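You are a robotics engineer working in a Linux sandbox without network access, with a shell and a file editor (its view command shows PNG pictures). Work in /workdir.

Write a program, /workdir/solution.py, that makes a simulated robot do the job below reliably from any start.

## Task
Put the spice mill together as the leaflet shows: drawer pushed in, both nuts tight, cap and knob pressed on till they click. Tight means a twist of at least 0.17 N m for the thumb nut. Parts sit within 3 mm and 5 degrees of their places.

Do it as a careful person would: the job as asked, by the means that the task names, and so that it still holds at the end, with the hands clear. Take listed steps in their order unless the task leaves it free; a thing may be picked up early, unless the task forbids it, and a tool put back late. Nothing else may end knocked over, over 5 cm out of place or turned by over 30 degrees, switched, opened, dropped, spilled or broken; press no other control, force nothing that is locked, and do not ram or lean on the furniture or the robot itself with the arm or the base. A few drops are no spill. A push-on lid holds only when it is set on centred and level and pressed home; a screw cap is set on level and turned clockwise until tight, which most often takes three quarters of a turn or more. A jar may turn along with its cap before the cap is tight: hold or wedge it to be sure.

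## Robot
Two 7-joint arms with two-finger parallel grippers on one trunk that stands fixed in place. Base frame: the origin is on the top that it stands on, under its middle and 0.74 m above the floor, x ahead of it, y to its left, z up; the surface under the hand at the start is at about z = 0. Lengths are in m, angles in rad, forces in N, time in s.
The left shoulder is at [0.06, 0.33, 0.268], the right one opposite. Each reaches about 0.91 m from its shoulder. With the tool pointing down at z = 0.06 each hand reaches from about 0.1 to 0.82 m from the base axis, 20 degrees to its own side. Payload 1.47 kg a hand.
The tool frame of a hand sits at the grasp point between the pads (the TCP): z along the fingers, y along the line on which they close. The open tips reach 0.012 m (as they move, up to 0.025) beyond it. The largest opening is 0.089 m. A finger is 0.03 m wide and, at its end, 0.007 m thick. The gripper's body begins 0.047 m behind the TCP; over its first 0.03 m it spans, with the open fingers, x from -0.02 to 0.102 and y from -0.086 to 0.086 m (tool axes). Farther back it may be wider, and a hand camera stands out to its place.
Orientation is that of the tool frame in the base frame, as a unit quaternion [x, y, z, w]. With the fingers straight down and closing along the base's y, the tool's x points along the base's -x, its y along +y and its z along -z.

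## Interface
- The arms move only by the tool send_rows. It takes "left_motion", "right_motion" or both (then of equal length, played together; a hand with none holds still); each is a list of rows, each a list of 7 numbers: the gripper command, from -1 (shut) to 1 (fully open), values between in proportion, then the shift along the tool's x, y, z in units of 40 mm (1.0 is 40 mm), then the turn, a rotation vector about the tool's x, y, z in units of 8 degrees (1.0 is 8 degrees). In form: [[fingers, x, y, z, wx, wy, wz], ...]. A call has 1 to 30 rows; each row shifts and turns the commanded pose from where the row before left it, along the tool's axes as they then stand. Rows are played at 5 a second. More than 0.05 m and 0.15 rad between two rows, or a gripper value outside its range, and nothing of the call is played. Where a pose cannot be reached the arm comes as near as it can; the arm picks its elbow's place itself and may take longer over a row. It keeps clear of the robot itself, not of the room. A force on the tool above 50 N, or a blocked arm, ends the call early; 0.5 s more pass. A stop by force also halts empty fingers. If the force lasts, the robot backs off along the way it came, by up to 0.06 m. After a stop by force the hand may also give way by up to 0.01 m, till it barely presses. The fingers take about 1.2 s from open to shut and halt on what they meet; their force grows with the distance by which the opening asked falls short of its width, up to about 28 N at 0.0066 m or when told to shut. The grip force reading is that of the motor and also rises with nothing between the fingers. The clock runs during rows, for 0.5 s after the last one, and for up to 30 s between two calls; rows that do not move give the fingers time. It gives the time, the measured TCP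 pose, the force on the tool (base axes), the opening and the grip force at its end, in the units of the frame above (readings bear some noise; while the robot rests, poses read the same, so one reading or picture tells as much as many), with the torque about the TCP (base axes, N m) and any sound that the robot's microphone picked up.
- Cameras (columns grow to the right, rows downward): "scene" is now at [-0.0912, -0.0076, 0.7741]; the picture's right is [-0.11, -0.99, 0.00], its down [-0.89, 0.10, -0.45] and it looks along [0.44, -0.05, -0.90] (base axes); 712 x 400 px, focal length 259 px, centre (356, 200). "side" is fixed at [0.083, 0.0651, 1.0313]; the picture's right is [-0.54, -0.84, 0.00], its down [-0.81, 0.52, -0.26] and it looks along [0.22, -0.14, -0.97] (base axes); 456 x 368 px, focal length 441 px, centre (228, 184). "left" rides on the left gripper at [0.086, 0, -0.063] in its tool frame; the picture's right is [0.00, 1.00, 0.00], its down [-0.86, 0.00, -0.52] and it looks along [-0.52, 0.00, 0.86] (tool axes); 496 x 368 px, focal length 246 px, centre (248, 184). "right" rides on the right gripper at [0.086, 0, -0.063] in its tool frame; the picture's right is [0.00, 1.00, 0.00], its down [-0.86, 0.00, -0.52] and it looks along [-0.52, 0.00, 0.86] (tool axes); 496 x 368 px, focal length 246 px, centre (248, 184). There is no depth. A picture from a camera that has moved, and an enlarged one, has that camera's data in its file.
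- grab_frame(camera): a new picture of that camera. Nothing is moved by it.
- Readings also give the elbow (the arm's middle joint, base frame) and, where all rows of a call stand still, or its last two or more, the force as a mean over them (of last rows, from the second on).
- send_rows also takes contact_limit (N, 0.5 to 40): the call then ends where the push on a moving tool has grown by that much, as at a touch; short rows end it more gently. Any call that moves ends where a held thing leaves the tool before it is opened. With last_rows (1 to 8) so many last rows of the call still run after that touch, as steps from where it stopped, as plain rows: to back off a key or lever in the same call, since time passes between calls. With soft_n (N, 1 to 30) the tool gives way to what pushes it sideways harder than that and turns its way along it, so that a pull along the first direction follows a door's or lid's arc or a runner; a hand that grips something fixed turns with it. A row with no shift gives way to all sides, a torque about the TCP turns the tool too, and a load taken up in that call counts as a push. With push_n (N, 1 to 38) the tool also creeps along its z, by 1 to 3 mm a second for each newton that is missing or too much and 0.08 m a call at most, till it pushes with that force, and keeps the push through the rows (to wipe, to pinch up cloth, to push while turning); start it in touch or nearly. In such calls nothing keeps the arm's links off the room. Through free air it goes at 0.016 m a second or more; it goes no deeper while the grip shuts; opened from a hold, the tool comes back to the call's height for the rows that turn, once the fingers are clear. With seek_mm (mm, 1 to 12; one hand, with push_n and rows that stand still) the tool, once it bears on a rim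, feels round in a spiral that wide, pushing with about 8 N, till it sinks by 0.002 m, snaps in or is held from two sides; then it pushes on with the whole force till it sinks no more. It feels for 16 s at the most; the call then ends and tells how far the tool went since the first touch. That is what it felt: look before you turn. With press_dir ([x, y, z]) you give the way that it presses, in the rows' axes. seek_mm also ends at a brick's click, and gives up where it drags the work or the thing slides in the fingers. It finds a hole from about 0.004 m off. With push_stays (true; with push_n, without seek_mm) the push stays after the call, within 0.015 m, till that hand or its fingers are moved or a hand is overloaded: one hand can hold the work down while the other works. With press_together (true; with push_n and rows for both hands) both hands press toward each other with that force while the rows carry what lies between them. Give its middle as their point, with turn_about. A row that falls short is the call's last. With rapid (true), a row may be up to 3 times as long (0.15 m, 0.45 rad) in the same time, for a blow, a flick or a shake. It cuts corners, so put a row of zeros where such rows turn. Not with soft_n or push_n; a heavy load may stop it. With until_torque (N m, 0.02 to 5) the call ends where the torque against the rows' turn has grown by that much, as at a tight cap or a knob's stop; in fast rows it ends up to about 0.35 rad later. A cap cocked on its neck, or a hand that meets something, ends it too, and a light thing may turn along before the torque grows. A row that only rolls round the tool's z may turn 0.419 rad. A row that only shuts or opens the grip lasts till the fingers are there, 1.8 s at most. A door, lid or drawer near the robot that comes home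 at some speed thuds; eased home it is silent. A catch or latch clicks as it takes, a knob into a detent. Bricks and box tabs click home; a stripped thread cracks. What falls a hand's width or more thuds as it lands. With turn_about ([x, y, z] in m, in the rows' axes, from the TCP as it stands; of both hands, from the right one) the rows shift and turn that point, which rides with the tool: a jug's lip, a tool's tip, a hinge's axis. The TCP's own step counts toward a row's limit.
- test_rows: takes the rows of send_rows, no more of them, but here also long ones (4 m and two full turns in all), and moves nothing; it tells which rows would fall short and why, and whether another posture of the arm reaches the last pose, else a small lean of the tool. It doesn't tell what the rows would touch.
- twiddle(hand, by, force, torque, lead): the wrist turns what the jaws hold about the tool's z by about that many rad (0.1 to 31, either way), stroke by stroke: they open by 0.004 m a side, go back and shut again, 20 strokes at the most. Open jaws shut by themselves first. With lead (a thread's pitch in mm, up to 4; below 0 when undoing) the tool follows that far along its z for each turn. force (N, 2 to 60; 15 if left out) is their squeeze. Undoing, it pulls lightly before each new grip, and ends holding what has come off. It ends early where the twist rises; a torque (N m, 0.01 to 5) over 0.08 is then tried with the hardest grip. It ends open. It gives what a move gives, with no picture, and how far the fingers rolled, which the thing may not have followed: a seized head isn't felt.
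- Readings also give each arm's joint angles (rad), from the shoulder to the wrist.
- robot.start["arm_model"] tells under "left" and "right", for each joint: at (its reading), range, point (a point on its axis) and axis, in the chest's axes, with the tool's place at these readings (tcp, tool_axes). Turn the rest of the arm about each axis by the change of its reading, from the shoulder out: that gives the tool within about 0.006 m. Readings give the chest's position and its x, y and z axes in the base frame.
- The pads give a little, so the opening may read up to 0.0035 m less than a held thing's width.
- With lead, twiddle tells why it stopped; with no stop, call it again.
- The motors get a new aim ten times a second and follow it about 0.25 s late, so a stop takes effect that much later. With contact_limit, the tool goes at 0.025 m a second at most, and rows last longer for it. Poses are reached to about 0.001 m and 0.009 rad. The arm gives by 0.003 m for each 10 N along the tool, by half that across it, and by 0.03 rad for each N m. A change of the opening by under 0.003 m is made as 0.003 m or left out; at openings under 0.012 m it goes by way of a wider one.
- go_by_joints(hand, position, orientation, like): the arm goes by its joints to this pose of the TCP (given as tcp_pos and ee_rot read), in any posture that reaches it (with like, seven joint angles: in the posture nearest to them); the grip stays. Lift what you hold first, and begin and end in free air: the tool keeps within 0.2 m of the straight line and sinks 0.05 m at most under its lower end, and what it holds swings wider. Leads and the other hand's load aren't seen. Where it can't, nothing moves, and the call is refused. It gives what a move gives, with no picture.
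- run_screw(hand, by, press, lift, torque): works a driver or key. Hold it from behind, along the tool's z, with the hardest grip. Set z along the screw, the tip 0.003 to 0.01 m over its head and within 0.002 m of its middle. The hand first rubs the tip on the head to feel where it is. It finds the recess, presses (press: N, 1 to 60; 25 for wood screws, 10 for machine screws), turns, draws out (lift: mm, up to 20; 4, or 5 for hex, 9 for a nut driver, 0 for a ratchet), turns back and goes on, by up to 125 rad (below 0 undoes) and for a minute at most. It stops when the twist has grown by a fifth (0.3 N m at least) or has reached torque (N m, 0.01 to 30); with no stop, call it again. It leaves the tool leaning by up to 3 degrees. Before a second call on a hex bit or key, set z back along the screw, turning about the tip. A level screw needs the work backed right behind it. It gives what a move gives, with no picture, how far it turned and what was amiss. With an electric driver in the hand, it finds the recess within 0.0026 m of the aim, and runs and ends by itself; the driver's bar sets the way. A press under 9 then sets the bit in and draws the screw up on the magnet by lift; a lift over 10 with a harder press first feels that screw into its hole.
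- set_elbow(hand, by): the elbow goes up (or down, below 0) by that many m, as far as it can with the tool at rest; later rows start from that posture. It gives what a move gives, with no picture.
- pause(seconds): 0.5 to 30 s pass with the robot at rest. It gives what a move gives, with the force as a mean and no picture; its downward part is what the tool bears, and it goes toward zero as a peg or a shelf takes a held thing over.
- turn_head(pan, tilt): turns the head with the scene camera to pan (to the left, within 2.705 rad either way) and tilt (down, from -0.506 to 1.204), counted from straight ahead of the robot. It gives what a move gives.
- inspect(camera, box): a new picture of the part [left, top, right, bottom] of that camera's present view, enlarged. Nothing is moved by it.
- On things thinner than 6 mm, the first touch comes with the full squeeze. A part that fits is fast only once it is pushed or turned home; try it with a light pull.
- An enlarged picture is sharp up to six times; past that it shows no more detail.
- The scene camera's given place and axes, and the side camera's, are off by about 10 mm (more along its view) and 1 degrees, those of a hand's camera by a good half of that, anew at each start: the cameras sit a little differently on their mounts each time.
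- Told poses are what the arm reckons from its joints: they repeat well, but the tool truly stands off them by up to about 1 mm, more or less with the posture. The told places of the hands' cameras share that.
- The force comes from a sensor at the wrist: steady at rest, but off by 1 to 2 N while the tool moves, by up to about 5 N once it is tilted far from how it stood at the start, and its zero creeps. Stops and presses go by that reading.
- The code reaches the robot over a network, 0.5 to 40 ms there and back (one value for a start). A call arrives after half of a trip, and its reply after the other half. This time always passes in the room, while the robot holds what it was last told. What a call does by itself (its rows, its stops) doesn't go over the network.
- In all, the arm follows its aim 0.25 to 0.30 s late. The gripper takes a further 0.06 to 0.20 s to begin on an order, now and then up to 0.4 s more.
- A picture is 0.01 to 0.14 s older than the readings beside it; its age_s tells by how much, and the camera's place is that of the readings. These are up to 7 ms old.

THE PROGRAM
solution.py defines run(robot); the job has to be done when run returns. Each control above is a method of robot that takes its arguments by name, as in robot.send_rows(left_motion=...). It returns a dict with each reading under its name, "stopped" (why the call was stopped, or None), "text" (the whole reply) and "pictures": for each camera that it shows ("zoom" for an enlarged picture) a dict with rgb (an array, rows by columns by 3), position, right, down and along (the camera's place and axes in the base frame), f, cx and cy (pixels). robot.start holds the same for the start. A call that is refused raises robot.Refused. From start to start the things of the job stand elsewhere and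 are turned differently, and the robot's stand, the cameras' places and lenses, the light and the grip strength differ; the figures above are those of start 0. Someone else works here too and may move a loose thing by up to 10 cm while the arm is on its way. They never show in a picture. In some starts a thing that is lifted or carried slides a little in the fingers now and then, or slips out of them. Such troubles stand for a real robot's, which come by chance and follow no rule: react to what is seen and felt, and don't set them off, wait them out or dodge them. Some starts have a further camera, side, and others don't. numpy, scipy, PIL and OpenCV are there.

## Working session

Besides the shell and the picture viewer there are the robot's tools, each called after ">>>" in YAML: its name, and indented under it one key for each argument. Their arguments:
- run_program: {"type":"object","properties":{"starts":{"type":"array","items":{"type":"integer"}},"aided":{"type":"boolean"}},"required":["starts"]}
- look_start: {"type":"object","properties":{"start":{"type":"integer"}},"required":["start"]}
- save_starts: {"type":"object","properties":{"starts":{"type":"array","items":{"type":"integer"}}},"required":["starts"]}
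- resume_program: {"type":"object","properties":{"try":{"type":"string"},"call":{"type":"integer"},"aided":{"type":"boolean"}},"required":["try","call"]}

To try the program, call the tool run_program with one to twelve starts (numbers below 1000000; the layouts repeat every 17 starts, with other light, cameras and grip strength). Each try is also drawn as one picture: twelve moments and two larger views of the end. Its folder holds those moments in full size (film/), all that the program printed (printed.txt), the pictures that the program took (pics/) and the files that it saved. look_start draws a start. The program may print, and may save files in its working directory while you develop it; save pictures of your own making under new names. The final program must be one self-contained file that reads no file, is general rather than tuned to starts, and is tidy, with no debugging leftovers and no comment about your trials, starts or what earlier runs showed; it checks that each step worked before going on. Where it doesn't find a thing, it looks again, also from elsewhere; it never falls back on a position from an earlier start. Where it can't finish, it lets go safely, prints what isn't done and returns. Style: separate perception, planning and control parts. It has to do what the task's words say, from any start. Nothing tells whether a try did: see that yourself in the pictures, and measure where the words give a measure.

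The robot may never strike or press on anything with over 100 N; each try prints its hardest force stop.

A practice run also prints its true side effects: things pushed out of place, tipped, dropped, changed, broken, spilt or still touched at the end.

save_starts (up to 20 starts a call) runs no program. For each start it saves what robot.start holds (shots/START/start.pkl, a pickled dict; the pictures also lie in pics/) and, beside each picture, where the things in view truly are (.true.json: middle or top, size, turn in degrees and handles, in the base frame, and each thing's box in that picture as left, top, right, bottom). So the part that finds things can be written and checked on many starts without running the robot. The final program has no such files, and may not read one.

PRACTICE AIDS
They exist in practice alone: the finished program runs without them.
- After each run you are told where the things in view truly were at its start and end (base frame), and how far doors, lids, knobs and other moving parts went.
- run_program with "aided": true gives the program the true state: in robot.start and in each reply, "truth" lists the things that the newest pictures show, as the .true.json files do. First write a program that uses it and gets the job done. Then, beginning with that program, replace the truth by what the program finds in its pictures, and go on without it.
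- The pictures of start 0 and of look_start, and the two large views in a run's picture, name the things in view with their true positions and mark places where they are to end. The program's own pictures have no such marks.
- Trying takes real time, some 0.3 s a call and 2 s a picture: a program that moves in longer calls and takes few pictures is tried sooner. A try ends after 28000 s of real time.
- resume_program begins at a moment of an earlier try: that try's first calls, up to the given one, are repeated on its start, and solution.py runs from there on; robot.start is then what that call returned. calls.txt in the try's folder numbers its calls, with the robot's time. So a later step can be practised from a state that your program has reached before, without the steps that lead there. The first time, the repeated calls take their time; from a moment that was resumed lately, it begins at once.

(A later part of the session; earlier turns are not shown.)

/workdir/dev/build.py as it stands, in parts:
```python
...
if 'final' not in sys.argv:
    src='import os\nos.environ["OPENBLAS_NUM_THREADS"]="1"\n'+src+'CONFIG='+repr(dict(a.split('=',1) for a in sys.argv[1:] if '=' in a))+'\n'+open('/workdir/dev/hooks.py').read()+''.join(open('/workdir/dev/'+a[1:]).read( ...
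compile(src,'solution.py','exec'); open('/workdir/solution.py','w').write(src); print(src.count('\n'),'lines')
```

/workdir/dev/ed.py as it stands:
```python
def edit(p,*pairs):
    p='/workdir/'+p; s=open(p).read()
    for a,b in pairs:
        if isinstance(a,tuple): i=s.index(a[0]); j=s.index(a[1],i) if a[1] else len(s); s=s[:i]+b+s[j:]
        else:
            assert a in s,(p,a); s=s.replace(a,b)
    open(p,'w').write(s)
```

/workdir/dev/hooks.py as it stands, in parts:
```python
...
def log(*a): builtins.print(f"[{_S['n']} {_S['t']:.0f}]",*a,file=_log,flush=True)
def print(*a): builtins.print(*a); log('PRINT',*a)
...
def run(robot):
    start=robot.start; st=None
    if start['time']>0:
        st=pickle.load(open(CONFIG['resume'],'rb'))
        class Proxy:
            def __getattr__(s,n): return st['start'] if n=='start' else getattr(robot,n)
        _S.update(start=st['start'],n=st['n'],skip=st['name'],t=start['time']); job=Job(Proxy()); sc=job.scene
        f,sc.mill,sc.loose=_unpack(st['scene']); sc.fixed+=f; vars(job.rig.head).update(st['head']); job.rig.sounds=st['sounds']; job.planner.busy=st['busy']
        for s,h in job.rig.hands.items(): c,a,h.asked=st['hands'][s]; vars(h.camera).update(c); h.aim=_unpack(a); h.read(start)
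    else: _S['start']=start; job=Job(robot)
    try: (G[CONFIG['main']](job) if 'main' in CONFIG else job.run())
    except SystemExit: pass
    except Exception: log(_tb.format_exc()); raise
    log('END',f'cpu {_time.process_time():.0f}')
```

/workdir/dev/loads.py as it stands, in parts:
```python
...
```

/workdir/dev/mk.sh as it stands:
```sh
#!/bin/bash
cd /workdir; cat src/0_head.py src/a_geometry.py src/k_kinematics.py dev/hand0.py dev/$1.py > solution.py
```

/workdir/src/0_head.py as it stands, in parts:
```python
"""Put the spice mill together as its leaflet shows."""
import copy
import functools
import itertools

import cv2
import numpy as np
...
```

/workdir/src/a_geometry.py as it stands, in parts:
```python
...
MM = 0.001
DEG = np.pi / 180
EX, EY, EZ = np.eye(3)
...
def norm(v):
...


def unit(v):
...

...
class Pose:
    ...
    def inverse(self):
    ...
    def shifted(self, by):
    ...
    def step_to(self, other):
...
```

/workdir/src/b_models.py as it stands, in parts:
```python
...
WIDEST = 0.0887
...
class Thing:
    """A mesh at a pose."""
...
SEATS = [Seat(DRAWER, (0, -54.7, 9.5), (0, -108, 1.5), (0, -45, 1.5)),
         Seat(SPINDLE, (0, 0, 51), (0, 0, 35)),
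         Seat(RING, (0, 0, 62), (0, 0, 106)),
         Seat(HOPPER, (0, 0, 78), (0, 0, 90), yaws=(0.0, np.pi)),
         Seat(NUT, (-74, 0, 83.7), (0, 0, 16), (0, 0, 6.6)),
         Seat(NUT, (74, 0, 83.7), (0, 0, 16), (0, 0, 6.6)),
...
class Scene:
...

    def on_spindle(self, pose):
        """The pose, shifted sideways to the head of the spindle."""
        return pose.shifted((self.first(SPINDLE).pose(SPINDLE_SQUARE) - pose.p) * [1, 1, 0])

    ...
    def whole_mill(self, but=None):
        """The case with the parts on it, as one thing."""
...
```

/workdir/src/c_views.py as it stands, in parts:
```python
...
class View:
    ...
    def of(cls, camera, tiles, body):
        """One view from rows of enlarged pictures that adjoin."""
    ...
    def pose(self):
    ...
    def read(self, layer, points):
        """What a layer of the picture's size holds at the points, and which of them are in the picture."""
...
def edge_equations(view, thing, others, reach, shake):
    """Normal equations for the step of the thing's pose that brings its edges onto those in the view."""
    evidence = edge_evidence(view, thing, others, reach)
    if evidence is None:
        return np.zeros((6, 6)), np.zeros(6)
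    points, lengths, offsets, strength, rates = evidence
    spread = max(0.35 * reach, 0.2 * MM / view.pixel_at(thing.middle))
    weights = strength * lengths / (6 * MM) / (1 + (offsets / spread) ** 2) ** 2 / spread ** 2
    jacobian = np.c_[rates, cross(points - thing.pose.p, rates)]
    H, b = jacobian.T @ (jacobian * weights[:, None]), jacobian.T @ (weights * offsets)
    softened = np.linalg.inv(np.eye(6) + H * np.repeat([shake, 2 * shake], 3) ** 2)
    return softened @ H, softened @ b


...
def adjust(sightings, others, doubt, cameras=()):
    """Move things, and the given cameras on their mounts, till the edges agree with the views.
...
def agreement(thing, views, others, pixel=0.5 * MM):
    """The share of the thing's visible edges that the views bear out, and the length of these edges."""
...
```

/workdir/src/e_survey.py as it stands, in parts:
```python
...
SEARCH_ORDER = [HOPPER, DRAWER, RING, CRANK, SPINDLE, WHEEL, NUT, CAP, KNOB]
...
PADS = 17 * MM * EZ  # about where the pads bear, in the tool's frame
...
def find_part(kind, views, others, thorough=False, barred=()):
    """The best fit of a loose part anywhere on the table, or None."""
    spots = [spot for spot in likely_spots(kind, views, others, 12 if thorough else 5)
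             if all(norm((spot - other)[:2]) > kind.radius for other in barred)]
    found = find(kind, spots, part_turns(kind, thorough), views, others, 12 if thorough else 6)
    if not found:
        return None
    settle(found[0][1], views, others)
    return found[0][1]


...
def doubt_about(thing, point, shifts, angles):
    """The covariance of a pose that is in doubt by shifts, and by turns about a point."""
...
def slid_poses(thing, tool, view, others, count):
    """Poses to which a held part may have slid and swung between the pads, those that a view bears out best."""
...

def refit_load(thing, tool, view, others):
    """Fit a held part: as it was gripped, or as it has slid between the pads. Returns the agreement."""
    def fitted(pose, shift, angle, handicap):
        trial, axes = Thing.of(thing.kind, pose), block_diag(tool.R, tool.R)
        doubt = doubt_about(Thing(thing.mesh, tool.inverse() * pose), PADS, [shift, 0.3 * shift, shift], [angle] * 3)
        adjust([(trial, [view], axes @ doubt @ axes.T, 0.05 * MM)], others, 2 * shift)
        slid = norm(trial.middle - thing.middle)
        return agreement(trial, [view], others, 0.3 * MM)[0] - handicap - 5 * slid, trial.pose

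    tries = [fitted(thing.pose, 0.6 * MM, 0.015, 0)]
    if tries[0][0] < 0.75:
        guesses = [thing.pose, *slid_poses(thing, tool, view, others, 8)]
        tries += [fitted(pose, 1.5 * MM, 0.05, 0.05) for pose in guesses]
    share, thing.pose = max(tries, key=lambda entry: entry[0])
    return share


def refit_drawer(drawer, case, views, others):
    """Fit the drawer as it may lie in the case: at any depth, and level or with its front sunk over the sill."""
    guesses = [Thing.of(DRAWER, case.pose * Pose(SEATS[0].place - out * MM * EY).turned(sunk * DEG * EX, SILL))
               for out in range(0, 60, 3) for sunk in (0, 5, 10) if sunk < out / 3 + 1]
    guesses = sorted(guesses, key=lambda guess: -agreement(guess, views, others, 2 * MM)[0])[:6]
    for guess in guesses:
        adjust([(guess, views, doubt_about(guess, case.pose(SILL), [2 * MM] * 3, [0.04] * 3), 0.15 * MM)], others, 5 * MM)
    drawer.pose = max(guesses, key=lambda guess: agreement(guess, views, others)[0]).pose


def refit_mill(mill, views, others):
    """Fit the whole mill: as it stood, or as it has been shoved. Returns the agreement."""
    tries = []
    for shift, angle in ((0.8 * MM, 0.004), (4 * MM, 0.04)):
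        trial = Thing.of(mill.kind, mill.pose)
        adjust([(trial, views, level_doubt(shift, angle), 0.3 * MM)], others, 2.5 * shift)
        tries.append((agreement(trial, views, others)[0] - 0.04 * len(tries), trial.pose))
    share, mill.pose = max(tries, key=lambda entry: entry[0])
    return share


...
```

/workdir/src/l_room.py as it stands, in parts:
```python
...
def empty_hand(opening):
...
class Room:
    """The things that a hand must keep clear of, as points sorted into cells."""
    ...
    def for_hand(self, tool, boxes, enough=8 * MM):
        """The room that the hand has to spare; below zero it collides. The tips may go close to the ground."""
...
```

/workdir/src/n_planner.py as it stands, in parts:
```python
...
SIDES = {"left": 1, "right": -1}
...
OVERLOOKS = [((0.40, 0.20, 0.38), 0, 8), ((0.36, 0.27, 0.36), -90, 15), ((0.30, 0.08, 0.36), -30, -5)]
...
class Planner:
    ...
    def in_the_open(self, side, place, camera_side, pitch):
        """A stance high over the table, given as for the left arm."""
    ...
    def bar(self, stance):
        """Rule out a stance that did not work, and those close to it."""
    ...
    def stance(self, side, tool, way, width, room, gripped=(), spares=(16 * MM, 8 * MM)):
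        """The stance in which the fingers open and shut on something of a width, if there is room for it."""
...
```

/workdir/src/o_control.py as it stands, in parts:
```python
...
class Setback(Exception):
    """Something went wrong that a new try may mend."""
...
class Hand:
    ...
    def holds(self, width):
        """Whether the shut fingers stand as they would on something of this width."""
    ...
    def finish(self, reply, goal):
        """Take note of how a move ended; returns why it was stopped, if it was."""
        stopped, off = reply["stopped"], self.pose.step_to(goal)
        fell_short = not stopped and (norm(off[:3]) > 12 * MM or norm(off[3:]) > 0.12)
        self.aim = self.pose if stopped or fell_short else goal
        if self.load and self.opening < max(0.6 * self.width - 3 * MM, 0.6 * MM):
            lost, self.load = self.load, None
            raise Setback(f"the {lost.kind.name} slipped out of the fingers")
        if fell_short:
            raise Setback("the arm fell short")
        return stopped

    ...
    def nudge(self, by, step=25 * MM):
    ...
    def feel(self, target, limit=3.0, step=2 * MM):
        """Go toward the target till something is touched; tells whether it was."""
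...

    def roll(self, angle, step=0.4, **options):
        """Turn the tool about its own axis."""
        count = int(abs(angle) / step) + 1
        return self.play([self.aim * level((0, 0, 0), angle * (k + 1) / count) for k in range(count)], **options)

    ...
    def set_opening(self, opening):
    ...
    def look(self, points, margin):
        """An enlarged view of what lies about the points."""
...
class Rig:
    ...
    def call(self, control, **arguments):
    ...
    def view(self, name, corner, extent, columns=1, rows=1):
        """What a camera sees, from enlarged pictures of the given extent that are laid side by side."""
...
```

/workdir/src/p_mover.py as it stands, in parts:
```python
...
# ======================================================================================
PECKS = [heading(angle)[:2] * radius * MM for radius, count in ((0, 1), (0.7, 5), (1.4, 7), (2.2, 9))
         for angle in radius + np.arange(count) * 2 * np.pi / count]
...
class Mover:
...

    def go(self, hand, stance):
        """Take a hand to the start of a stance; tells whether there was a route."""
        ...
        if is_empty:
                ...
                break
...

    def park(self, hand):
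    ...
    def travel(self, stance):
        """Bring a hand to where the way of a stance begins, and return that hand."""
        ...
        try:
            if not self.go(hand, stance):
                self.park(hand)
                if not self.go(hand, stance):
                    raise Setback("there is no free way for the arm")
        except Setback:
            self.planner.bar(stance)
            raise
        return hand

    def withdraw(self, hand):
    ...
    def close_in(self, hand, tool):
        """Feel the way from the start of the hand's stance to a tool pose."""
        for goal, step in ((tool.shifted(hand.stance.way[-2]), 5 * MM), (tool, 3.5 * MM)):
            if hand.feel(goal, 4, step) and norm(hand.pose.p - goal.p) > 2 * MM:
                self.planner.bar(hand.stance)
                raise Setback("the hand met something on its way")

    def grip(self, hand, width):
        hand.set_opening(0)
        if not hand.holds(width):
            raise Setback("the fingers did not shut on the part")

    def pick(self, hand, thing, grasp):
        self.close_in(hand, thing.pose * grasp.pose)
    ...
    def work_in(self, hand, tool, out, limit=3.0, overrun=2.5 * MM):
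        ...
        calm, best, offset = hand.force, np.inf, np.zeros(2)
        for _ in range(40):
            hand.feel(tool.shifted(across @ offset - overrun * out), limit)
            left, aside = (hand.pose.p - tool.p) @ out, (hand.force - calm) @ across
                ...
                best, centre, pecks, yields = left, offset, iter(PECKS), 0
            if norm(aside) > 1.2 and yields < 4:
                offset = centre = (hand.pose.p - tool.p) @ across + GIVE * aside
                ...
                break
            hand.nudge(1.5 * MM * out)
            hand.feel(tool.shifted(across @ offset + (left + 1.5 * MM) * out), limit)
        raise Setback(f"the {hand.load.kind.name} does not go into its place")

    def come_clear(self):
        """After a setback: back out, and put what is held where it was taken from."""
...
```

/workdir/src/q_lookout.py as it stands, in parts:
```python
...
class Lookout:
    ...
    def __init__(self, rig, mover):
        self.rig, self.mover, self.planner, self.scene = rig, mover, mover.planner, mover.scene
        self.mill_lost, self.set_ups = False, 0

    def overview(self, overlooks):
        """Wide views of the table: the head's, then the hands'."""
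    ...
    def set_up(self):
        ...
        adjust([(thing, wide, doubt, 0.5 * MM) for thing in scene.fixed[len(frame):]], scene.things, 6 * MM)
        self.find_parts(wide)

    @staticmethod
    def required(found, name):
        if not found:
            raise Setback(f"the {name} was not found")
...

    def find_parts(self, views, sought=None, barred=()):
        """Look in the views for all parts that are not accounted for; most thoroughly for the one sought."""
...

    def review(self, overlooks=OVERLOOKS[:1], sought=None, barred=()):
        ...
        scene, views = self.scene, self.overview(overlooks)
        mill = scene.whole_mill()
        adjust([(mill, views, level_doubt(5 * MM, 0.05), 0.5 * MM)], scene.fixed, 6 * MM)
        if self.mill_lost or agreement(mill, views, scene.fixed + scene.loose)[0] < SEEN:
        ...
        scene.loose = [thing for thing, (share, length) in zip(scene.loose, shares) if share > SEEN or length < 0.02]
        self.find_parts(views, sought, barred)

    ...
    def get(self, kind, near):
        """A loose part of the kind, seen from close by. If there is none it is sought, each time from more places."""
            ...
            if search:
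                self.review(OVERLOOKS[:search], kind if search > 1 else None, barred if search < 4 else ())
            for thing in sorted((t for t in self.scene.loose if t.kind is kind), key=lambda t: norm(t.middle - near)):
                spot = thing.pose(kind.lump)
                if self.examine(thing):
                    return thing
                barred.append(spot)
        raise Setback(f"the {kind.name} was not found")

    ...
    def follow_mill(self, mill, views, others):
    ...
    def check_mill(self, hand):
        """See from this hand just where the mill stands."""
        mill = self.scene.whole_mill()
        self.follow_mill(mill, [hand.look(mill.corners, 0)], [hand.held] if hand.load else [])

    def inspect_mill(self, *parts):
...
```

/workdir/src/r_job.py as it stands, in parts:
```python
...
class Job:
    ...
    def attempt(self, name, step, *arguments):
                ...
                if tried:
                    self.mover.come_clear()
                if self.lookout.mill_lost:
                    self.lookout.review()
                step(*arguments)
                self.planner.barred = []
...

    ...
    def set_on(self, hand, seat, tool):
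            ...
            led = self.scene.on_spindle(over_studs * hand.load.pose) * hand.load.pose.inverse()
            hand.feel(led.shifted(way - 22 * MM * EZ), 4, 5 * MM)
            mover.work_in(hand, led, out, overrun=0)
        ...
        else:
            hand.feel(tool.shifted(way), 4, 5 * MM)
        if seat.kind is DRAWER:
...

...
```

```bash
cd /workdir && cat > /tmp/e.py <<'EOF'
exec(open('/workdir/dev/ed.py').read())
edit('src/c_views.py',
 ("""    softened = np.linalg.inv(np.eye(6) + H * np.repeat([shake, 2 * shake], 3) ** 2)
""","""    softened = np.linalg.inv(np.eye(6) + H @ (shake if np.ndim(shake) else np.diag(np.repeat([shake, 2 * shake], 3) ** 2)))
"""))
edit('src/d_finding.py',)
edit('src/e_survey.py',
 (("def refit_load(","def refit_drawer("),'''def refit_load(thing, tool, view, others):
    """Fit a held part: as it was gripped, as it has sunk between the pads, or swung there. Returns the agreement."""
    sight = np.r_[thing.middle - view.pose.p, 0, 0, 0] * 0.3 * MM / thing.mesh.radius
    shake = np.outer(sight, sight) + doubt_about(thing, thing.middle, [0.2 * MM] * 3, [0.15 * MM / thing.mesh.radius] * 3)
    down = unit(tool.R[2, 1] * tool.R[:, 1] - EZ)

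    def fitted(pose, shift, angle, handicap):
        trial, axes, sinking = Thing.of(thing.kind, pose), block_diag(tool.R, tool.R), np.r_[1.5 * MM * down, 0, 0, 0]
        doubt = doubt_about(Thing(thing.mesh, tool.inverse() * pose), PADS, [shift, 0.3 * MM, shift], [angle] * 3)
        adjust([(trial, [view], axes @ doubt @ axes.T + np.outer(sinking, sinking), shake)], others, 2 * MM)
        return agreement(trial, [view], others, 0.3 * MM)[0] - handicap, trial.pose

    tries = [fitted(thing.pose, 0.6 * MM, 0.015, 0)]
    if tries[0][0] < 0.7:
        tries += [fitted(thing.pose.shifted(by * MM * down), 0.6 * MM, 0.015, 0.04) for by in (2.5, 5, 7.5, 10)]
        tries += [fitted(pose, 1.2 * MM, 0.04, 0.14) for pose in [thing.pose, *slid_poses(thing, tool, view, others, 6)]]
    share, thing.pose = max(tries, key=lambda entry: entry[0])
    if os.environ.get("V"): print([round(t[0], 2) for t in tries])  # DEV
    return share


'''),
 ("- 0.04 * len(tries)","- 0.13 * len(tries)"))
EOF
python3 /tmp/e.py; V=1 python3 dev/loads.py 033_start{0,3,7,14,12} 2>&1 | sed 's/np.float64//g' | cut -c1-150
```

```text
[(0.54), (0.43), (0.39), (0.3), (0.35), (0.43), (0.45), (0.4), (0.33), (0.39), (0.32), (0.33)]
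_start0 108 drawer prior 1.6 old 0.58 0.7 new 0.54 1.1 [-1.   0.4  0.4] tilt 0.2  1.7s
[(0.63), (0.53), (0.39), (0.39), (0.39), (0.5), (0.48), (0.54), (0.29), (0.55), (0.43), (0.42)]
_start0 160 pindle prior 0.6 old 0.64 1.2 new 0.63 0.1 [ 0.1  0.  -0. ] tilt 0.3  tilt 0.6/0 0.9s
[(0.69), (0.14), (0.13), (0.11), (0.16), (0.58), (0.28), (0.52), (0.54), (0.3), (0.24), (0.27)]
_start0 191 r ring prior 1.0 old 0.71 0.8 new 0.69 0.6 [-0.3  0.5 -0.1] tilt 0.2  0.8s
[(0.68), (0.64), (0.4), (0.33), (0.32), (0.56), (0.56), (0.56), (0.41), (0.41), (0.43), (0.39)]
_start0 273 hopper prior 1.9 old 0.74 0.9 new 0.68 1.3 [-1.3  0.  -0.3] tilt 0.2  1.1s
[(0.62), (0.25), (0.26), (0.16), (0.17), (0.5), (0.37), (0.24), (0.5), (0.38), (0.4), (0.39)]
_start0 310 mb nut prior 1.5 old 0.68 1.9 new 0.62 1.5 [-0.1  1.2  0.9] tilt 0.3  tilt 0.7/0 0.9s
[(0.44), (0.24), (0.27), (0.18), (0.22), (0.32), (0.27), (0.31), (0.27), (0.36), (0.36), (0.31)]
_start0 394 mb nut prior 0.6 old 0.65 1.7 new 0.44 0.6 [ 0.2 -0.4  0.3] tilt 0.2  tilt 1.0/0 1.0s
[(0.61), (0.21), (0.08), (0.17), (0.17), (0.48), (0.46), (0.38), (0.54), (0.32), (0.32), (0.27)]
_start0 475  wheel prior 1.0 old 0.61 0.7 new 0.61 0.9 [-0.8 -0.4  0. ] tilt 0.1  tilt 2.0/0 0.8s
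[(0.75)]
_start0 522 crank prior 1.3 old 0.79 0.9 new 0.75 1.2 [-0.1 -1.1 -0.6] tilt 0.1  tilt 0.3/0 0.0s
[(0.56), (0.15), (0.29), (0.12), (0.21), (0.53), (0.49), (0.37), (0.39), (0.53), (0.45), (0.3)]
_start0 554 cap prior 0.7 old 0.75 2.4 new 0.56 0.3 [ 0.   0.3 -0.1] tilt 0.2  tilt 1.6/1 0.7s
[(0.6), (0.6), (0.29), (0.26), (0.23), (0.5), (0.65), (0.5), (0.4), (0.35), (0.36), (0.57)]
_start0 585 knob prior 0.7 old 0.70 2.2 new 0.65 3.8 [-0.4  2.2 -3.1] tilt 2.6  tilt 3.3/3 0.9s
[(0.69), (0.69), (0.43), (0.41), (0.48), (0.56), (0.61), (0.38), (0.31), (0.39), (0.3), (0.29)]
_start3 150 drawer prior 1.0 old 0.77 1.5 new 0.69 1.6 [-1.3  0.  -1. ] tilt 0.4  tilt 0.3/0 0.9s
[(0.68), (0.57), (0.49), (0.48), (0.44), (0.56), (0.39), (0.4), (0.41), (0.38), (0.39), (0.43)]
_start3 217 pindle prior 0.5 old 0.70 0.3 new 0.68 0.5 [-0.3  0.3 -0.3] tilt 0.4  tilt 0.5/0 1.1s
[(0.81)]
_start3 248 r ring prior 1.1 old 0.81 0.5 new 0.81 0.5 [ 0.3 -0.4  0.3] tilt 0.6  tilt 0.7/1 0.0s
[(0.62), (0.39), (0.31), (0.26), (0.26), (0.53), (0.55), (0.53), (0.36), (0.37), (0.39), (0.4)]
_start3 293 hopper prior 0.5 old 0.71 1.5 new 0.62 1.1 [-1.1 -0.1  0.2] tilt 1.3  tilt 1.3/1 1.1s
[(0.6), (0.48), (0.26), (0.25), (0.21), (0.47), (0.57), (0.25), (0.42), (0.55), (0.3), (0.54)]
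_start3 332 mb nut prior 1.2 old 0.65 0.9 new 0.60 1.4 [ 0.8 -0.3 -1.1] tilt 0.3  tilt 0.5/0 0.7s
[(0.43), (0.4), (0.23), (0.21), (0.13), (0.32), (0.32), (0.33), (0.22), (0.4), (0.22), (0.36)]
_start3 410 mb nut prior 0.7 old 0.65 1.4 new 0.43 1.2 [ 0.4 -0.3 -1.1] tilt 0.1  tilt 0.9/0 0.6s
[(0.66), (0.29), (0.16), (0.21), (0.22), (0.52), (0.43), (0.52), (0.38), (0.43), (0.31), (0.29)]
_start3 494  wheel prior 0.7 old 0.66 0.9 new 0.66 0.8 [-0.6  0.   0.5] tilt 0.4  tilt 0.5/0 0.6s
[(0.47), (0.37), (0.24), (0.22), (0.22), (0.33), (0.34), (0.37), (0.3), (0.27), (0.29), (0.34)]
_start3 537 crank prior 0.6 old 0.70 1.7 new 0.47 0.7 [-0.6  0.3  0.1] tilt 0.2  1.0s
[(0.91)]
_start3 572 cap prior 0.9 old 0.93 1.2 new 0.91 1.0 [-0.4  0.7 -0.7] tilt 0.2  0.0s
[(0.61), (0.67), (0.35), (0.45), (0.43), (0.5), (0.53), (0.41), (0.39), (0.57), (0.35), (0.35)]
_start7 90 drawer prior 1.8 old 0.64 1.2 new 0.67 1.2 [-0.7  0.7 -0.6] tilt 0.5  tilt 0.8/0 0.9s
[(0.49), (0.41), (0.38), (0.37), (0.32), (0.33), (0.57), (0.49), (0.55), (0.39), (0.54), (0.47)]
_start7 251 pindle prior 1.5 old 0.71 0.7 new 0.57 6.3 [-2.5  4.8  3.2] tilt 5.3  tilt 1.6/2 0.9s
[(0.76)]
_start7 258 pindle prior 1.5 old 0.77 1.2 new 0.76 1.1 [-0.9 -0.1  0.5] tilt 0.6  tilt 0.6/1 0.0s
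[(0.82)]
_start7 296 r ring prior 0.8 old 0.81 0.5 new 0.82 0.6 [ 0.3 -0.5 -0.1] tilt 0.3  tilt 0.3/0 0.0s
[(0.71)]
_start7 329 hopper prior 0.6 old 0.71 0.7 new 0.71 0.5 [ 0.3 -0.4  0.1] tilt 0.5  tilt 0.5/0 0.0s
[(0.53), (0.3), (0.23), (0.26), (0.25), (0.42), (0.42), (0.32), (0.36), (0.23), (0.45), (0.33)]
_start7 366 mb nut prior 1.2 old 0.70 2.5 new 0.53 1.1 [ 0.8 -0.   0.7] tilt 0.3  tilt 1.3/0 1.0s
[(0.52), (0.35), (0.22), (0.22), (0.26), (0.4), (0.39), (0.34), (0.39), (0.36), (0.25), (0.42)]
_start7 578 mb nut prior 1.7 old 0.69 0.7 new 0.52 1.9 [ 1.1 -0.7 -1.3] tilt 0.1  tilt 0.4/1 0.8s
[(0.58), (0.15), (0.16), (0.14), (0.2), (0.46), (0.44), (0.38), (0.45), (0.51), (0.31), (0.23)]
_start7 655  wheel prior 1.6 old 0.63 1.2 new 0.58 2.2 [-1.   1.   1.7] tilt 0.3  tilt 1.4/0 0.9s
[(0.6), (0.34), (0.29), (0.33), (0.27), (0.48), (0.44), (0.48), (0.41), (0.44), (0.36), (0.35)]
_start7 699 crank prior 0.7 old 0.76 1.2 new 0.60 0.9 [-0.1 -0.9 -0. ] tilt 0.3  tilt 0.4/0 0.8s
[(0.82)]
_start7 740 cap prior 0.8 old 0.86 0.7 new 0.82 0.6 [-0.6 -0.   0.3] tilt 0.2  0.0s
[(0.36), (0.3), (0.21), (0.25), (0.19), (0.4), (0.36), (0.31), (0.46), (0.38), (0.34), (0.31)]
_start7 794 knob prior 1.4 old 0.63 1.2 new 0.46 2.0 [ 0.4 -1.9 -0.3] tilt 1.9  tilt 0.3/2 1.0s
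[(0.72)]
start14 111 drawer prior 0.6 old 0.80 0.4 new 0.72 0.4 [-0.3  0.1  0.2] tilt 1.0  tilt 0.9/0 0.0s
[(0.38), (0.5), (0.6), (0.48), (0.39), (0.38), (0.38), (0.52), (0.36), (0.5), (0.37), (0.42)]
start14 163 pindle prior 5.0 old 0.52 3.8 new 0.60 0.3 [0.2 0.2 0. ] tilt 0.3  tilt 0.9/0 0.9s
[(0.35), (0.38), (0.57), (0.62), (0.48), (0.22), (0.5), (0.48), (0.34), (0.36), (0.37), (0.52)]
start14 250 pindle prior 7.8 old 0.52 5.3 new 0.62 1.0 [ 0.6 -0.5  0.7] tilt 0.4  tilt 3.8/2 1.0s
[(0.6), (0.63), (0.65), (0.5), (0.44), (0.46), (0.5), (0.4), (0.53), (0.42), (0.34), (0.48)]
start14 370 pindle prior 4.8 old 0.57 4.7 new 0.65 0.7 [ 0.2 -0.5  0.4] tilt 3.3  tilt 4.7/4 0.9s
[(0.35), (0.64), (0.43), (0.44), (0.41), (0.21), (0.63), (0.42), (0.54), (0.36), (0.36), (0.31)]
start12 117 drawer prior 4.5 old 0.64 1.7 new 0.64 1.1 [-0.7 -0.2  0.8] tilt 2.0  tilt 1.7/4 1.1s
```

```bash
cd /workdir && cat > /tmp/e.py <<'EOF'
exec(open('/workdir/dev/ed.py').read())
edit('src/e_survey.py',
 (("    tries = [fitted(thing.pose, 0.6","    share, thing.pose = max(tries"),'''    tries = [fitted(thing.pose.shifted(by * MM * down), 0.6 * MM, 0.02, 0.05 * (by > 0)) for by in (0, 2.5, 5, 7.5, 10)]
    if max(share for share, _ in tries) < 0.45:
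        tries += [fitted(pose, 1.2 * MM, 0.04, 0.2) for pose in [thing.pose, *slid_poses(thing, tool, view, others, 6)]]
'''),
 ("shake)], others, 2 * MM)\n        return agreement(trial","shake)], others, 3 * MM)\n        return agreement(trial"))
EOF
python3 /tmp/e.py; python3 dev/loads.py 033_start{0,3,7,14,12} 2>&1 | sed 's/np.float64//g' | cut -c1-150
```

```text
_start0 108 drawer prior 1.6 old 0.58 0.7 new 0.56 1.2 [-1.1  0.4  0.3] tilt 0.1  0.3s
_start0 160 pindle prior 0.6 old 0.64 1.2 new 0.63 0.1 [0.1 0.  0. ] tilt 0.3  tilt 0.6/0 0.2s
_start0 191 r ring prior 1.0 old 0.71 0.8 new 0.69 0.6 [-0.3  0.5 -0.2] tilt 0.2  0.1s
_start0 273 hopper prior 1.9 old 0.74 0.9 new 0.68 1.3 [-1.3  0.  -0.3] tilt 0.2  0.2s
_start0 310 mb nut prior 1.5 old 0.68 1.9 new 0.64 1.5 [-0.1  1.2  0.9] tilt 0.5  tilt 0.7/0 0.3s
_start0 394 mb nut prior 0.6 old 0.65 1.7 new 0.47 0.7 [ 0.3 -0.4  0.5] tilt 0.2  tilt 1.0/0 0.2s
_start0 475  wheel prior 1.0 old 0.61 0.7 new 0.61 0.9 [-0.8 -0.4  0.1] tilt 0.1  tilt 2.0/0 0.3s
_start0 522 crank prior 1.3 old 0.79 0.9 new 0.75 1.2 [-0.1 -1.1 -0.6] tilt 0.2  tilt 0.3/0 0.2s
_start0 554 cap prior 0.7 old 0.75 2.4 new 0.58 0.4 [ 0.   0.4 -0. ] tilt 0.4  tilt 1.6/1 0.2s
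_start0 585 knob prior 0.7 old 0.70 2.2 new 0.61 1.2 [ 0.7  0.1 -1. ] tilt 3.3  tilt 3.3/3 0.3s
_start3 150 drawer prior 1.0 old 0.77 1.5 new 0.69 1.6 [-1.3 -0.  -0.9] tilt 0.1  tilt 0.3/0 0.3s
_start3 217 pindle prior 0.5 old 0.70 0.3 new 0.69 0.7 [-0.3  0.3 -0.5] tilt 0.4  tilt 0.5/0 0.3s
_start3 248 r ring prior 1.1 old 0.81 0.5 new 0.81 0.5 [ 0.2 -0.4  0.3] tilt 0.6  tilt 0.7/1 0.2s
_start3 293 hopper prior 0.5 old 0.71 1.5 new 0.62 1.2 [-1.2 -0.2  0.2] tilt 1.2  tilt 1.3/1 0.3s
_start3 332 mb nut prior 1.2 old 0.65 0.9 new 0.60 1.5 [ 0.8 -0.3 -1.2] tilt 0.3  tilt 0.5/0 0.3s
_start3 410 mb nut prior 0.7 old 0.65 1.4 new 0.46 1.5 [ 0.4 -0.3 -1.4] tilt 0.2  tilt 0.9/0 0.2s
_start3 494  wheel prior 0.7 old 0.66 0.9 new 0.66 0.8 [-0.6  0.   0.5] tilt 0.5  tilt 0.5/0 0.3s
_start3 537 crank prior 0.6 old 0.70 1.7 new 0.48 0.8 [-0.7  0.3 -0.2] tilt 0.2  0.2s
_start3 572 cap prior 0.9 old 0.93 1.2 new 0.91 1.0 [-0.4  0.7 -0.7] tilt 0.1  0.2s
_start7 90 drawer prior 1.8 old 0.64 1.2 new 0.66 1.1 [-0.7  0.7 -0.5] tilt 0.5  tilt 0.8/0 0.3s
_start7 251 pindle prior 1.5 old 0.71 0.7 new 0.68 1.2 [-0.5  0.8  0.7] tilt 1.1  tilt 1.6/2 0.2s
_start7 258 pindle prior 1.5 old 0.77 1.2 new 0.77 1.1 [-0.9 -0.1  0.5] tilt 0.8  tilt 0.6/1 0.2s
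_start7 296 r ring prior 0.8 old 0.81 0.5 new 0.82 0.6 [ 0.3 -0.4 -0.1] tilt 0.3  tilt 0.3/0 0.2s
_start7 329 hopper prior 0.6 old 0.71 0.7 new 0.71 0.5 [ 0.3 -0.4  0.1] tilt 0.5  tilt 0.5/0 0.3s
_start7 366 mb nut prior 1.2 old 0.70 2.5 new 0.53 1.0 [ 0.8 -0.1  0.6] tilt 0.4  tilt 1.3/0 0.3s
_start7 578 mb nut prior 1.7 old 0.69 0.7 new 0.51 1.9 [ 1.1 -0.7 -1.3] tilt 0.0  tilt 0.4/1 0.2s
_start7 655  wheel prior 1.6 old 0.63 1.2 new 0.61 2.3 [-1.   0.9  1.8] tilt 0.2  tilt 1.4/0 0.3s
_start7 699 crank prior 0.7 old 0.76 1.2 new 0.61 0.9 [-0.1 -0.9 -0. ] tilt 0.3  tilt 0.4/0 0.2s
_start7 740 cap prior 0.8 old 0.86 0.7 new 0.82 0.6 [-0.6 -0.   0.3] tilt 0.2  0.2s
_start7 794 knob prior 1.4 old 0.63 1.2 new 0.50 1.3 [-0.2  1.2  0.4] tilt 1.3  tilt 0.3/2 0.2s
start14 111 drawer prior 0.6 old 0.80 0.4 new 0.74 0.4 [-0.3  0.1  0.3] tilt 1.2  tilt 0.9/0 0.2s
start14 163 pindle prior 5.0 old 0.52 3.8 new 0.59 0.3 [0.2 0.2 0. ] tilt 0.4  tilt 0.9/0 0.2s
start14 250 pindle prior 7.8 old 0.52 5.3 new 0.60 1.1 [ 0.6 -0.5  0.7] tilt 0.3  tilt 3.8/2 0.2s
start14 370 pindle prior 4.8 old 0.57 4.7 new 0.65 0.7 [ 0.2 -0.5  0.5] tilt 3.2  tilt 4.7/4 0.2s
start12 117 drawer prior 4.5 old 0.64 1.7 new 0.71 1.0 [-0.9 -0.3  0.2] tilt 2.7  tilt 1.7/4 0.3s
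```

```bash
cd /workdir && for s in 0 3 7; do dev/L 033_start$s 'put the drawer' 120 | grep -E 'STEP|feel|PRINT' | awk '/STEP/{printf "\n%s | ", $0; next}{gsub(/^\[[0-9 ]*\] /,""); gsub(/feel /,""); printf "%s; ", $0}' | cut -c1-420; done
```

```text
[64 84] STEP put the drawer in cpu 61 | 
[116 215] STEP push the drawer home cpu 78 | (4, 0.0015) touch off [-3. -0.4 -0.4] dF [-0.3 0. 0.3]; 
[140 253] STEP put the spindle in cpu 81 | (3.0,) touch off [-0.4 0.1 1.5] dF [-0.2 0.6 1.3]; 
[173 310] STEP put the burr ring in cpu 87 | (3.0,) touch off [-0.7 -0.1 16.3] dF [0. 0.6 -0.2]; (3.0,) free off [-0.6 -1.1 -0.5] dF [-0.4 -0.3 -0.2]; (3.0,) touch off [0.2 -0.3 15.6] dF [0.1 0.6 0.1]; (3.0,) touch off [-0.4 -0.6 3.2] dF [-0.2 0.8 1.6]; 
[211 380] STEP put the hopper on cpu 97 | PRINT Trying to put the hopper on: the fingers did not shut on the part.; (3.0,) free off [-0.4 -0.6 1.1] dF [0.3 0.2 -0.1]; () free off [-0.7 -1.1 1.4] dF [0. -0.1 0.1]; (3.0,) touch off [0.2 -0.5 2.4] dF [-0.3 -0.4 0.2]; 
[290 512] STEP start the first nut cpu 125 | (3.0,) touch off [-0.3 0.4 3.3] dF [-0.3 0.6 0.3]; 
[320 566] STEP tighten the first nut cpu 130 | 
[374 679] STEP start the second nut cpu 134 | (4, 0.005) free off [-0.4 -0.8 -0.5] dF [-0.2 0. 0.]; (3.0,) touch off [-0.1 0.5 3.] dF [-0.1 0.5 -0.2]; 
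[404 733] STEP tighten the second nut cpu 140 | 
[455 838] STEP put the setting wheel on cpu 143 | (3.0,) touch off [-0.5 0.1 2.6] dF [0.1 -0.3 0.5]; 
[489 888] STEP put the crank on cpu 148 | (3.0,) touch off [0.3 0.2 2.9] dF [-0.2 -0.1 1.2]; 
[535 957] STEP put the cap on cpu 155 | (3.0,) touch off [0.3 -0.1 4.] dF [-0.2 0.7 1.7]; (16, 0.0015) touch off [0.1 0.6 7.1] dF [0.7 0.3 -0.9]; 
[563 1006] STEP press the cap till it clicks cpu 158 | 
[563 1006] STEP put the knob on cpu 158 | 
[599 1063] STEP press the knob till it clicks cpu 164 | (4, 0.005) free off [-0.3 0.1 1.2] dF [-0.1 0. -0.1]; (4, 0.0035) free off [0.5 -0.6 0.7] dF [0.2 -0.1 -0.2]; PRINT The spice mill is put together.; 

[64 79] STEP put the drawer in cpu 65 | (4, 0.0035) free off [0.9 -0.4 0.1] dF [0.2 -0.1 -0.3]; (4,) free off [1.1 0.4 0.3] dF [0. -0.2 -0.1]; 
[158 282] STEP push the drawer home cpu 99 | (4, 0.0015) touch off [-3.3 -0.3 -0.2] dF [-0.5 0.2 -0.1]; (4, 0.0015) touch off [-2.7 0.1 0.7] dF [-0.8 0.2 -0.3]; 
[197 348] STEP put the spindle in cpu 105 | (3.0,) touch off [0.4 0.1 2.4] dF [0.2 -0.1 1.4]; 
[230 404] STEP put the burr ring in cpu 110 | (3.0,) touch off [0.6 -0.2 3.3] dF [0. 0.4 1.6]; 
[262 474] STEP put the hopper on cpu 126 | PRINT Trying to put the hopper on: it found no way there; nothing moved.; (4, 0.005) free off [-0.1 0.7 -0.9] dF [0. -0.2 -0.1]; () free off [0.3 1.3 1.7] dF [0. -0.3 -0.1]; (3.0,) touch off [0.1 0.8 13.5] dF [-0.2 -0.2 0.2]; (3.0,) touch off [0.1 -0.4 2.6] dF [0.1 0.1 0.3]; 
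[312 582] STEP start the first nut cpu 154 | (4, 0.005) free off [-0.8 0.4 -0.5] dF [-0.2 0.4 0.]; (3.0,) touch off [0.1 0.1 1.9] dF [0.3 0.2 1.]; 
[342 634] STEP tighten the first nut cpu 158 | 
[391 737] STEP start the second nut cpu 162 | (3.0,) touch off [-0.1 -0.1 2.] dF [0.3 0. 1.1]; 
[420 788] STEP tighten the second nut cpu 167 | 
[475 887] STEP put the setting wheel on cpu 169 | (3.0,) touch off [0.3 -0.1 2.6] dF [0. -0.2 1.]; 
[507 940] STEP put the crank on cpu 174 | (3.0,) touch off [0.4 -0.2 1.9] dF [-0.5 -0.2 1.]; 
[550 1003] STEP put the cap on cpu 181 | (3.0,) touch off [-0.2 -0.3 1.5] dF [-0.5 0.5 0.6]; (16, 0.0015) touch off [0.8 -0.4 8.] dF [0.1 -0.1 0.4]; 
[581 1050] STEP press the cap till it clicks cpu 184 | 
[581 1050] STEP put the knob on cpu 184 | (4, 0.005) free off [0.3 -3.9 11.4] dF [-0.1 -0.2 -0.1]; (4, 0.0035) free off [0.2 -14.1 50.3] dF [0.3 -0.1 0.2]; PRINT Trying to put the knob on: the fingers did not shut on the part.; (4, 0.005) free off [-0. -3.4 11.9] dF [0. -0.1 0.]; (4, 0.0035) free off [-0. -13.7 50.7] dF [0. 0. 0.2]; PRINT Trying to put the knob on: the fingers did not shut on the part.; (4, 0.005) fr

[50 66] STEP put the drawer in cpu 59 | (4, 0.005) free off [0.7 -0.8 0.2] dF [-0.2 0.2 0.4]; (4, 0.005) free off [-0.3 0.5 -0.8] dF [0.2 -0.1 0.]; (4,) free off [-0.2 0.8 1.3] dF [0. 0.1 -0.1]; 
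[98 182] STEP push the drawer home cpu 68 | (6, 0.003) free off [0.1 -1.4 -0.9] dF [0.3 -2.9 -1.9]; (6, 0.004) touch off [10.7 -43.4 0.1] dF [-0.5 2.6 1.3]; (4, 0.0015) touch off [0.5 -2. 0.5] dF [0. -0.8 0.]; 
[123 226] STEP put the spindle in cpu 72 | PRINT Trying to put the spindle in: the spindle slipped out of the fingers.; PRINT Trying to put the spindle in: the spindle slipped out of the fingers.; PRINT Trying to put the spindle in: it found no way there; nothing moved.; (4, 0.0035) touch off [0.6 -0.7 -0.2] dF [0. 0.3 1.5]; (3.0,) touch off [0. -0.3 9.3] dF [-0.4 0.3 0.]; (3.0,) touch off [0.3 -0.3 4.] dF [0. 0. 1.4
[276 471] STEP put the burr ring in cpu 127 | (3.0,) touch off [0.6 -0.4 3.6] dF [-0.3 0.3 2.1]; 
[310 541] STEP put the hopper on cpu 141 | (3.0,) free off [0.6 -0.5 -1.3] dF [-0.1 0.4 0.3]; () free off [0.5 -0. -1.2] dF [0.5 -0.3 -0.1]; (3.0,) touch off [0.5 -0.2 2.4] dF [-0.3 0.2 0.6]; 
[346 615] STEP start the first nut cpu 160 | (3.0,) touch off [-0.8 -0.8 3.7] dF [-0.6 -0.1 1.]; 
[376 668] STEP tighten the first nut cpu 165 | 
[421 766] STEP start the second nut cpu 168 | PRINT Trying to start the second nut: it found no way there; nothing moved.; PRINT Trying to start the second nut: it found no way there; nothing moved.; (4, 0.0035) free off [0.3 1. -0.2] dF [0.3 0.4 -0.1]; PRINT Trying to start the second nut: it found no way there; nothing moved.; (4, 0.0035) free off [0.3 1. -0.3] dF [0.2 0. 0.]; (3, 0.003) free off [-0. 0.7 0.9] dF [
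[588 1076] STEP tighten the second nut cpu 215 | 
[637 1172] STEP put the setting wheel on cpu 217 | (3.0,) touch off [0.3 0.7 3.4] dF [0.1 0. 0.9]; 
[669 1226] STEP put the crank on cpu 222 | (3.0,) touch off [0.2 0.5 12.7] dF [-0.4 -0.6 0.9]; (3.0,) touch off [-0. 0.2 11.9] dF [-0.4 -0.3 -0.2]; (3.0,) touch off [-0.3 -0.6 3.2] dF [-0.4 -0.2 1.6]; 
[718 1299] STEP put the cap on cpu 229 | (3.0,) touch off [0.3 -0.2 2.2] dF [0.2 -0.5 1.1]; (16, 0.0015) free off [0. 0.2 8.] dF [-4.9 -5.9 13.8]; 
[749 1350] STEP press the cap till it clicks cpu 232 | 
[749 1350] STEP put the knob on cpu 232 | 
[807 1434] STEP press the knob till it clicks cpu 249 | (4, 0.005) free off [0.3 0.1 1.3] dF [0.2 0. 0.]; PRINT The spice mill is put together.; 
```

```bash
cd /workdir && cat > /tmp/e.py <<'EOF'
exec(open('/workdir/dev/ed.py').read())
edit('src/o_control.py',
 ("(norm(off[:3]) > 12 * MM or","(norm(off[:3]) > (8 + 0.6 * norm(self.force)) * MM or"))
edit('src/p_mover.py',
 ("((0, 1), (0.7, 5), (1.4, 7), (2.2, 9))","((0, 1), (0.9, 5), (1.8, 8))"),
 ("""        for goal, step in ((tool.shifted(hand.stance.way[-2]), 5 * MM), (tool, 3.5 * MM)):
            if hand.feel(goal, 4, step) and norm(hand.pose.p - goal.p) > 2 * MM:
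                self.planner.bar(hand.stance)
                raise Setback("the hand met something on its way")
""","""        with self.relying_on(hand.stance):
            hand.creep(tool.shifted(hand.stance.way[-2]), 5 * MM)
            hand.creep(tool, 3.5 * MM)
"""),
 ("""        try:
            if not self.go(hand, stance):
                self.park(hand)
                if not self.go(hand, stance):
                    raise Setback("there is no free way for the arm")
        except Setback:
            self.planner.bar(stance)
            raise
""","""        with self.relying_on(stance):
            if not self.go(hand, stance):
                self.park(hand)
                if not self.go(hand, stance):
                    raise Setback("there is no free way for the arm")
"""),
 ("""    def go(self""",'''    @contextlib.contextmanager
    def relying_on(self, stance):
        """A setback in this block rules the stance out."""
        try:
            yield
        except Setback:
            self.planner.bar(stance)
            raise

    def go(self'''),
 ("""        hand.set_opening(0)
        if not hand.holds(width):
            raise Setback("the fingers did not shut on the part")
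""","""        hand.set_opening(0)
        if not hand.holds(width):
            self.planner.bar(hand.stance)
            raise Setback("the fingers did not shut on the part")
"""),
 ("range(40):\n            hand.feel(tool.shifted(across @ offset - overrun","range(24):\n            hand.feel(tool.shifted(across @ offset - overrun"),
 ("norm(aside) > 1.2 and yields < 4","norm(aside) > 1.7 and yields < 3"),
 ("hand.nudge(1.5 * MM * out)","hand.nudge(2 * MM * out)"),
 ("(left + 1.5 * MM) * out","(left + 2 * MM) * out"))
edit('src/0_head.py',("import copy\n","import contextlib\nimport copy\n"))
edit('src/o_control.py',
 ("""    def roll(self""",'''    def creep(self, target, step):
        """Go to the target, where nothing should be touched on the way."""
        if self.feel(target, 4, step) and norm(self.pose.p - target.p) > 2.5 * MM:
            raise Setback("the hand met something on its way")

    def roll(self'''))
edit('src/r_job.py',
 ("hand.feel(led.shifted(way - 22 * MM * EZ), 4, 5 * MM)","hand.creep(led.shifted(way - 22 * MM * EZ), 5 * MM)"),
 ("hand.feel(tool.shifted(way), 4, 5 * MM)","hand.creep(tool.shifted(way), 5 * MM)"),
 ("""                    self.mover.come_clear()
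                if self.lookout.mill_lost:
                    self.lookout.review()
""","""                    self.mover.come_clear()
                    self.lookout.take_stock()
"""))
edit('src/e_survey.py',
 ("""norm((spot - other)[:2]) > kind.radius for other in barred)]""","""norm((spot - other.pose(kind.lump))[:2]) > kind.radius for other in barred if other.kind is kind)]"""))
edit('src/b_models.py',
 ("""    def on_spindle(""",'''    def missing(self):
        """The kinds of the parts that are not accounted for."""
        return list((Counter(seat.kind for seat in SEATS) - Counter(thing.kind for thing in self.things)).elements())

    def on_spindle('''))
edit('src/0_head.py',("import itertools\n","import itertools\nfrom collections import Counter\n"))
edit('src/q_lookout.py',
 ("self.mill_lost, self.set_ups = False, 0","self.mill_lost, self.set_ups, self.is_set_up = False, 0, False"),
 ("""        self.find_parts(wide)
""","""        self.find_parts(wide)
        self.is_set_up = True
        if scene.missing():
            self.review(2)
"""),
 (("    def find_parts(","        mill = scene.whole_mill()\n        adjust"),'''    def find_parts(self, views, thorough=False, barred=()):
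        """Look in the views for the parts that are not accounted for, but not where the barred ones seemed to be."""
        for kind in sorted(self.scene.missing(), key=SEARCH_ORDER.index):
            thing = find_part(kind, views, self.scene.things, thorough, barred)
            if thing and agreement(thing, views, self.scene.things)[0] > 0.3:
                self.scene.loose.append(thing)

    def take_stock(self):
        """Look the table over again, and from more places if a part is missing."""
        if self.is_set_up:
            self.review(1)
            if self.scene.missing():
                self.review(2)

    def review(self, places, barred=()):
        """Look from so many places with each hand: follow the mill, forget what is gone, find what is missing."""
        scene, views = self.scene, self.overview(OVERLOOKS[:places])
'''),
 ("self.find_parts(views, sought, barred)","self.find_parts(views, places > 1, barred)"),
 ("self.review(OVERLOOKS[:search], kind if search > 1 else None, barred if search < 4 else ())","self.review(search, barred if search < 4 else ())"),
 ("spot = thing.pose(kind.lump)","seeming = copy.copy(thing)"),
 ("barred.append(spot)","barred.append(seeming)"),
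 ('''        """See from this hand just where the mill stands."""
        mill = self.scene.whole_mill()
        self.follow_mill(mill, [hand.look(mill.corners, 0)], [hand.held] if hand.load else [])
''','''        """See from this hand just where the mill stands, if enough of it is in sight."""
        mill, held = self.scene.whole_mill(), [hand.held] if hand.load else []
        view = hand.look(mill.corners, 0)
        if agreement(mill, [view], self.scene.fixed + self.scene.loose + held)[1] > 0.25:
            self.follow_mill(mill, [view], held)
'''))
edit('dev/hooks.py',("job.planner.busy=st['busy']","job.planner.busy=st['busy']; job.lookout.is_set_up=True"))
EOF
python3 /tmp/e.py && cat > dev/exp8.py <<'EOF'
def probe(job):
    rng=np.random.default_rng(1)
    for side,s in SIDES.items():
        h=job.rig.hands[side]
        for k in range(22):
            st=job.planner.in_the_open(side,(rng.uniform(.25,.5),rng.uniform(-.3,.35),rng.uniform(.27,.36)),rng.uniform(-170,170),rng.choice([0,0,10,25,-20,50]))
            if st.joints is None or Room(job.scene.things+job.planner.arms[side]).for_hand(st.tool,empty_hand(WIDEST),.02)<.015: continue
            t=_S['t']
            try: job.mover.travel(st)
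            except Setback as e: log('SETBACK',e); continue
            log(f'{side} {_S["t"]-t:.1f}s drift',np.round(h.joints-st.joints,2).tolist(),'off',h.pose.step_to(st.tool)*[1000,1000,1000,57,57,57],f'pitch {180-st.tool.tilt/DEG:.0f}')
            if abs(h.joints[2]-st.joints[2])>.3:
                job.rig.call('set_elbow',hand=side,by=0.2)
                log('   after set_elbow',np.round(h.joints-st.joints,2).tolist(),'off',h.pose.step_to(st.tool)*[1000,1000,1000,57,57,57])
EOF
python3 dev/build.py +exp8.py main=probe drift=9
```

```text
2779 lines
```

>>> run_program:
  starts: [0]
  aided: true

```text
start 0: the program ran to its end; ended at 197 s after 99 calls; force stops 0; side effects: none; picture: runs/037_start0/film.png
truly, at the start (base frame, m): spice mill case middle [0.38, -0.03, 0.058], turned -90.0 degrees; mill drawer middle [0.207, -0.291, 0.033], turned 63.0 degrees; cone spindle middle [0.426, 0.122, 0.067], turned 7.0 degrees; burr ring middle [0.381, 0.277, 0.025], turned 158.0 degrees; mill hopper middle [0.225, 0.194, 0.038], turned -156.0 degrees; setting wheel middle [0.468, -0.154, 0.016], turned 110.0 degrees; mill crank middle [0.411, -0.314, 0.025], turned 159.0 degrees; thumb nut middle [0.287, -0.059, 0.023], turned -139.0 degrees; thumb nut middle [0.256, -0.156, 0.023], turned -143.0 degrees; spindle cap middle [0.165, 0.042, 0.01], turned 95.0 degrees; crank knob middle [0.204, -0.101, 0.032], turned -69.0 degrees; spice mill leaflet middle [0.609, -0.01, 0.133], turned -88.0 degrees; spice mill board middle [0.33, -0.03, 0.011], turned -90.0 degrees
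truly, at the end (base frame, m): spice mill case middle [0.38, -0.03, 0.058], turned -90.0 degrees; mill drawer middle [0.207, -0.291, 0.033], turned 63.0 degrees; cone spindle middle [0.426, 0.122, 0.067], turned 7.0 degrees; burr ring middle [0.381, 0.277, 0.025], turned 158.0 degrees; mill hopper middle [0.225, 0.194, 0.038], turned -156.0 degrees; setting wheel middle [0.468, -0.154, 0.016], turned 110.0 degrees; mill crank middle [0.411, -0.314, 0.025], turned 159.0 degrees; thumb nut middle [0.287, -0.059, 0.023], turned -139.0 degrees; thumb nut middle [0.256, -0.156, 0.023], turned -143.0 degrees; spindle cap middle [0.165, 0.042, 0.01], turned 95.0 degrees; crank knob middle [0.204, -0.101, 0.032], turned -69.0 degrees; spice mill board middle [0.33, -0.03, 0.011], turned -90.0 degrees; spice mill leaflet middle [0.609, -0.01, 0.133], turned -88.0 degrees
```

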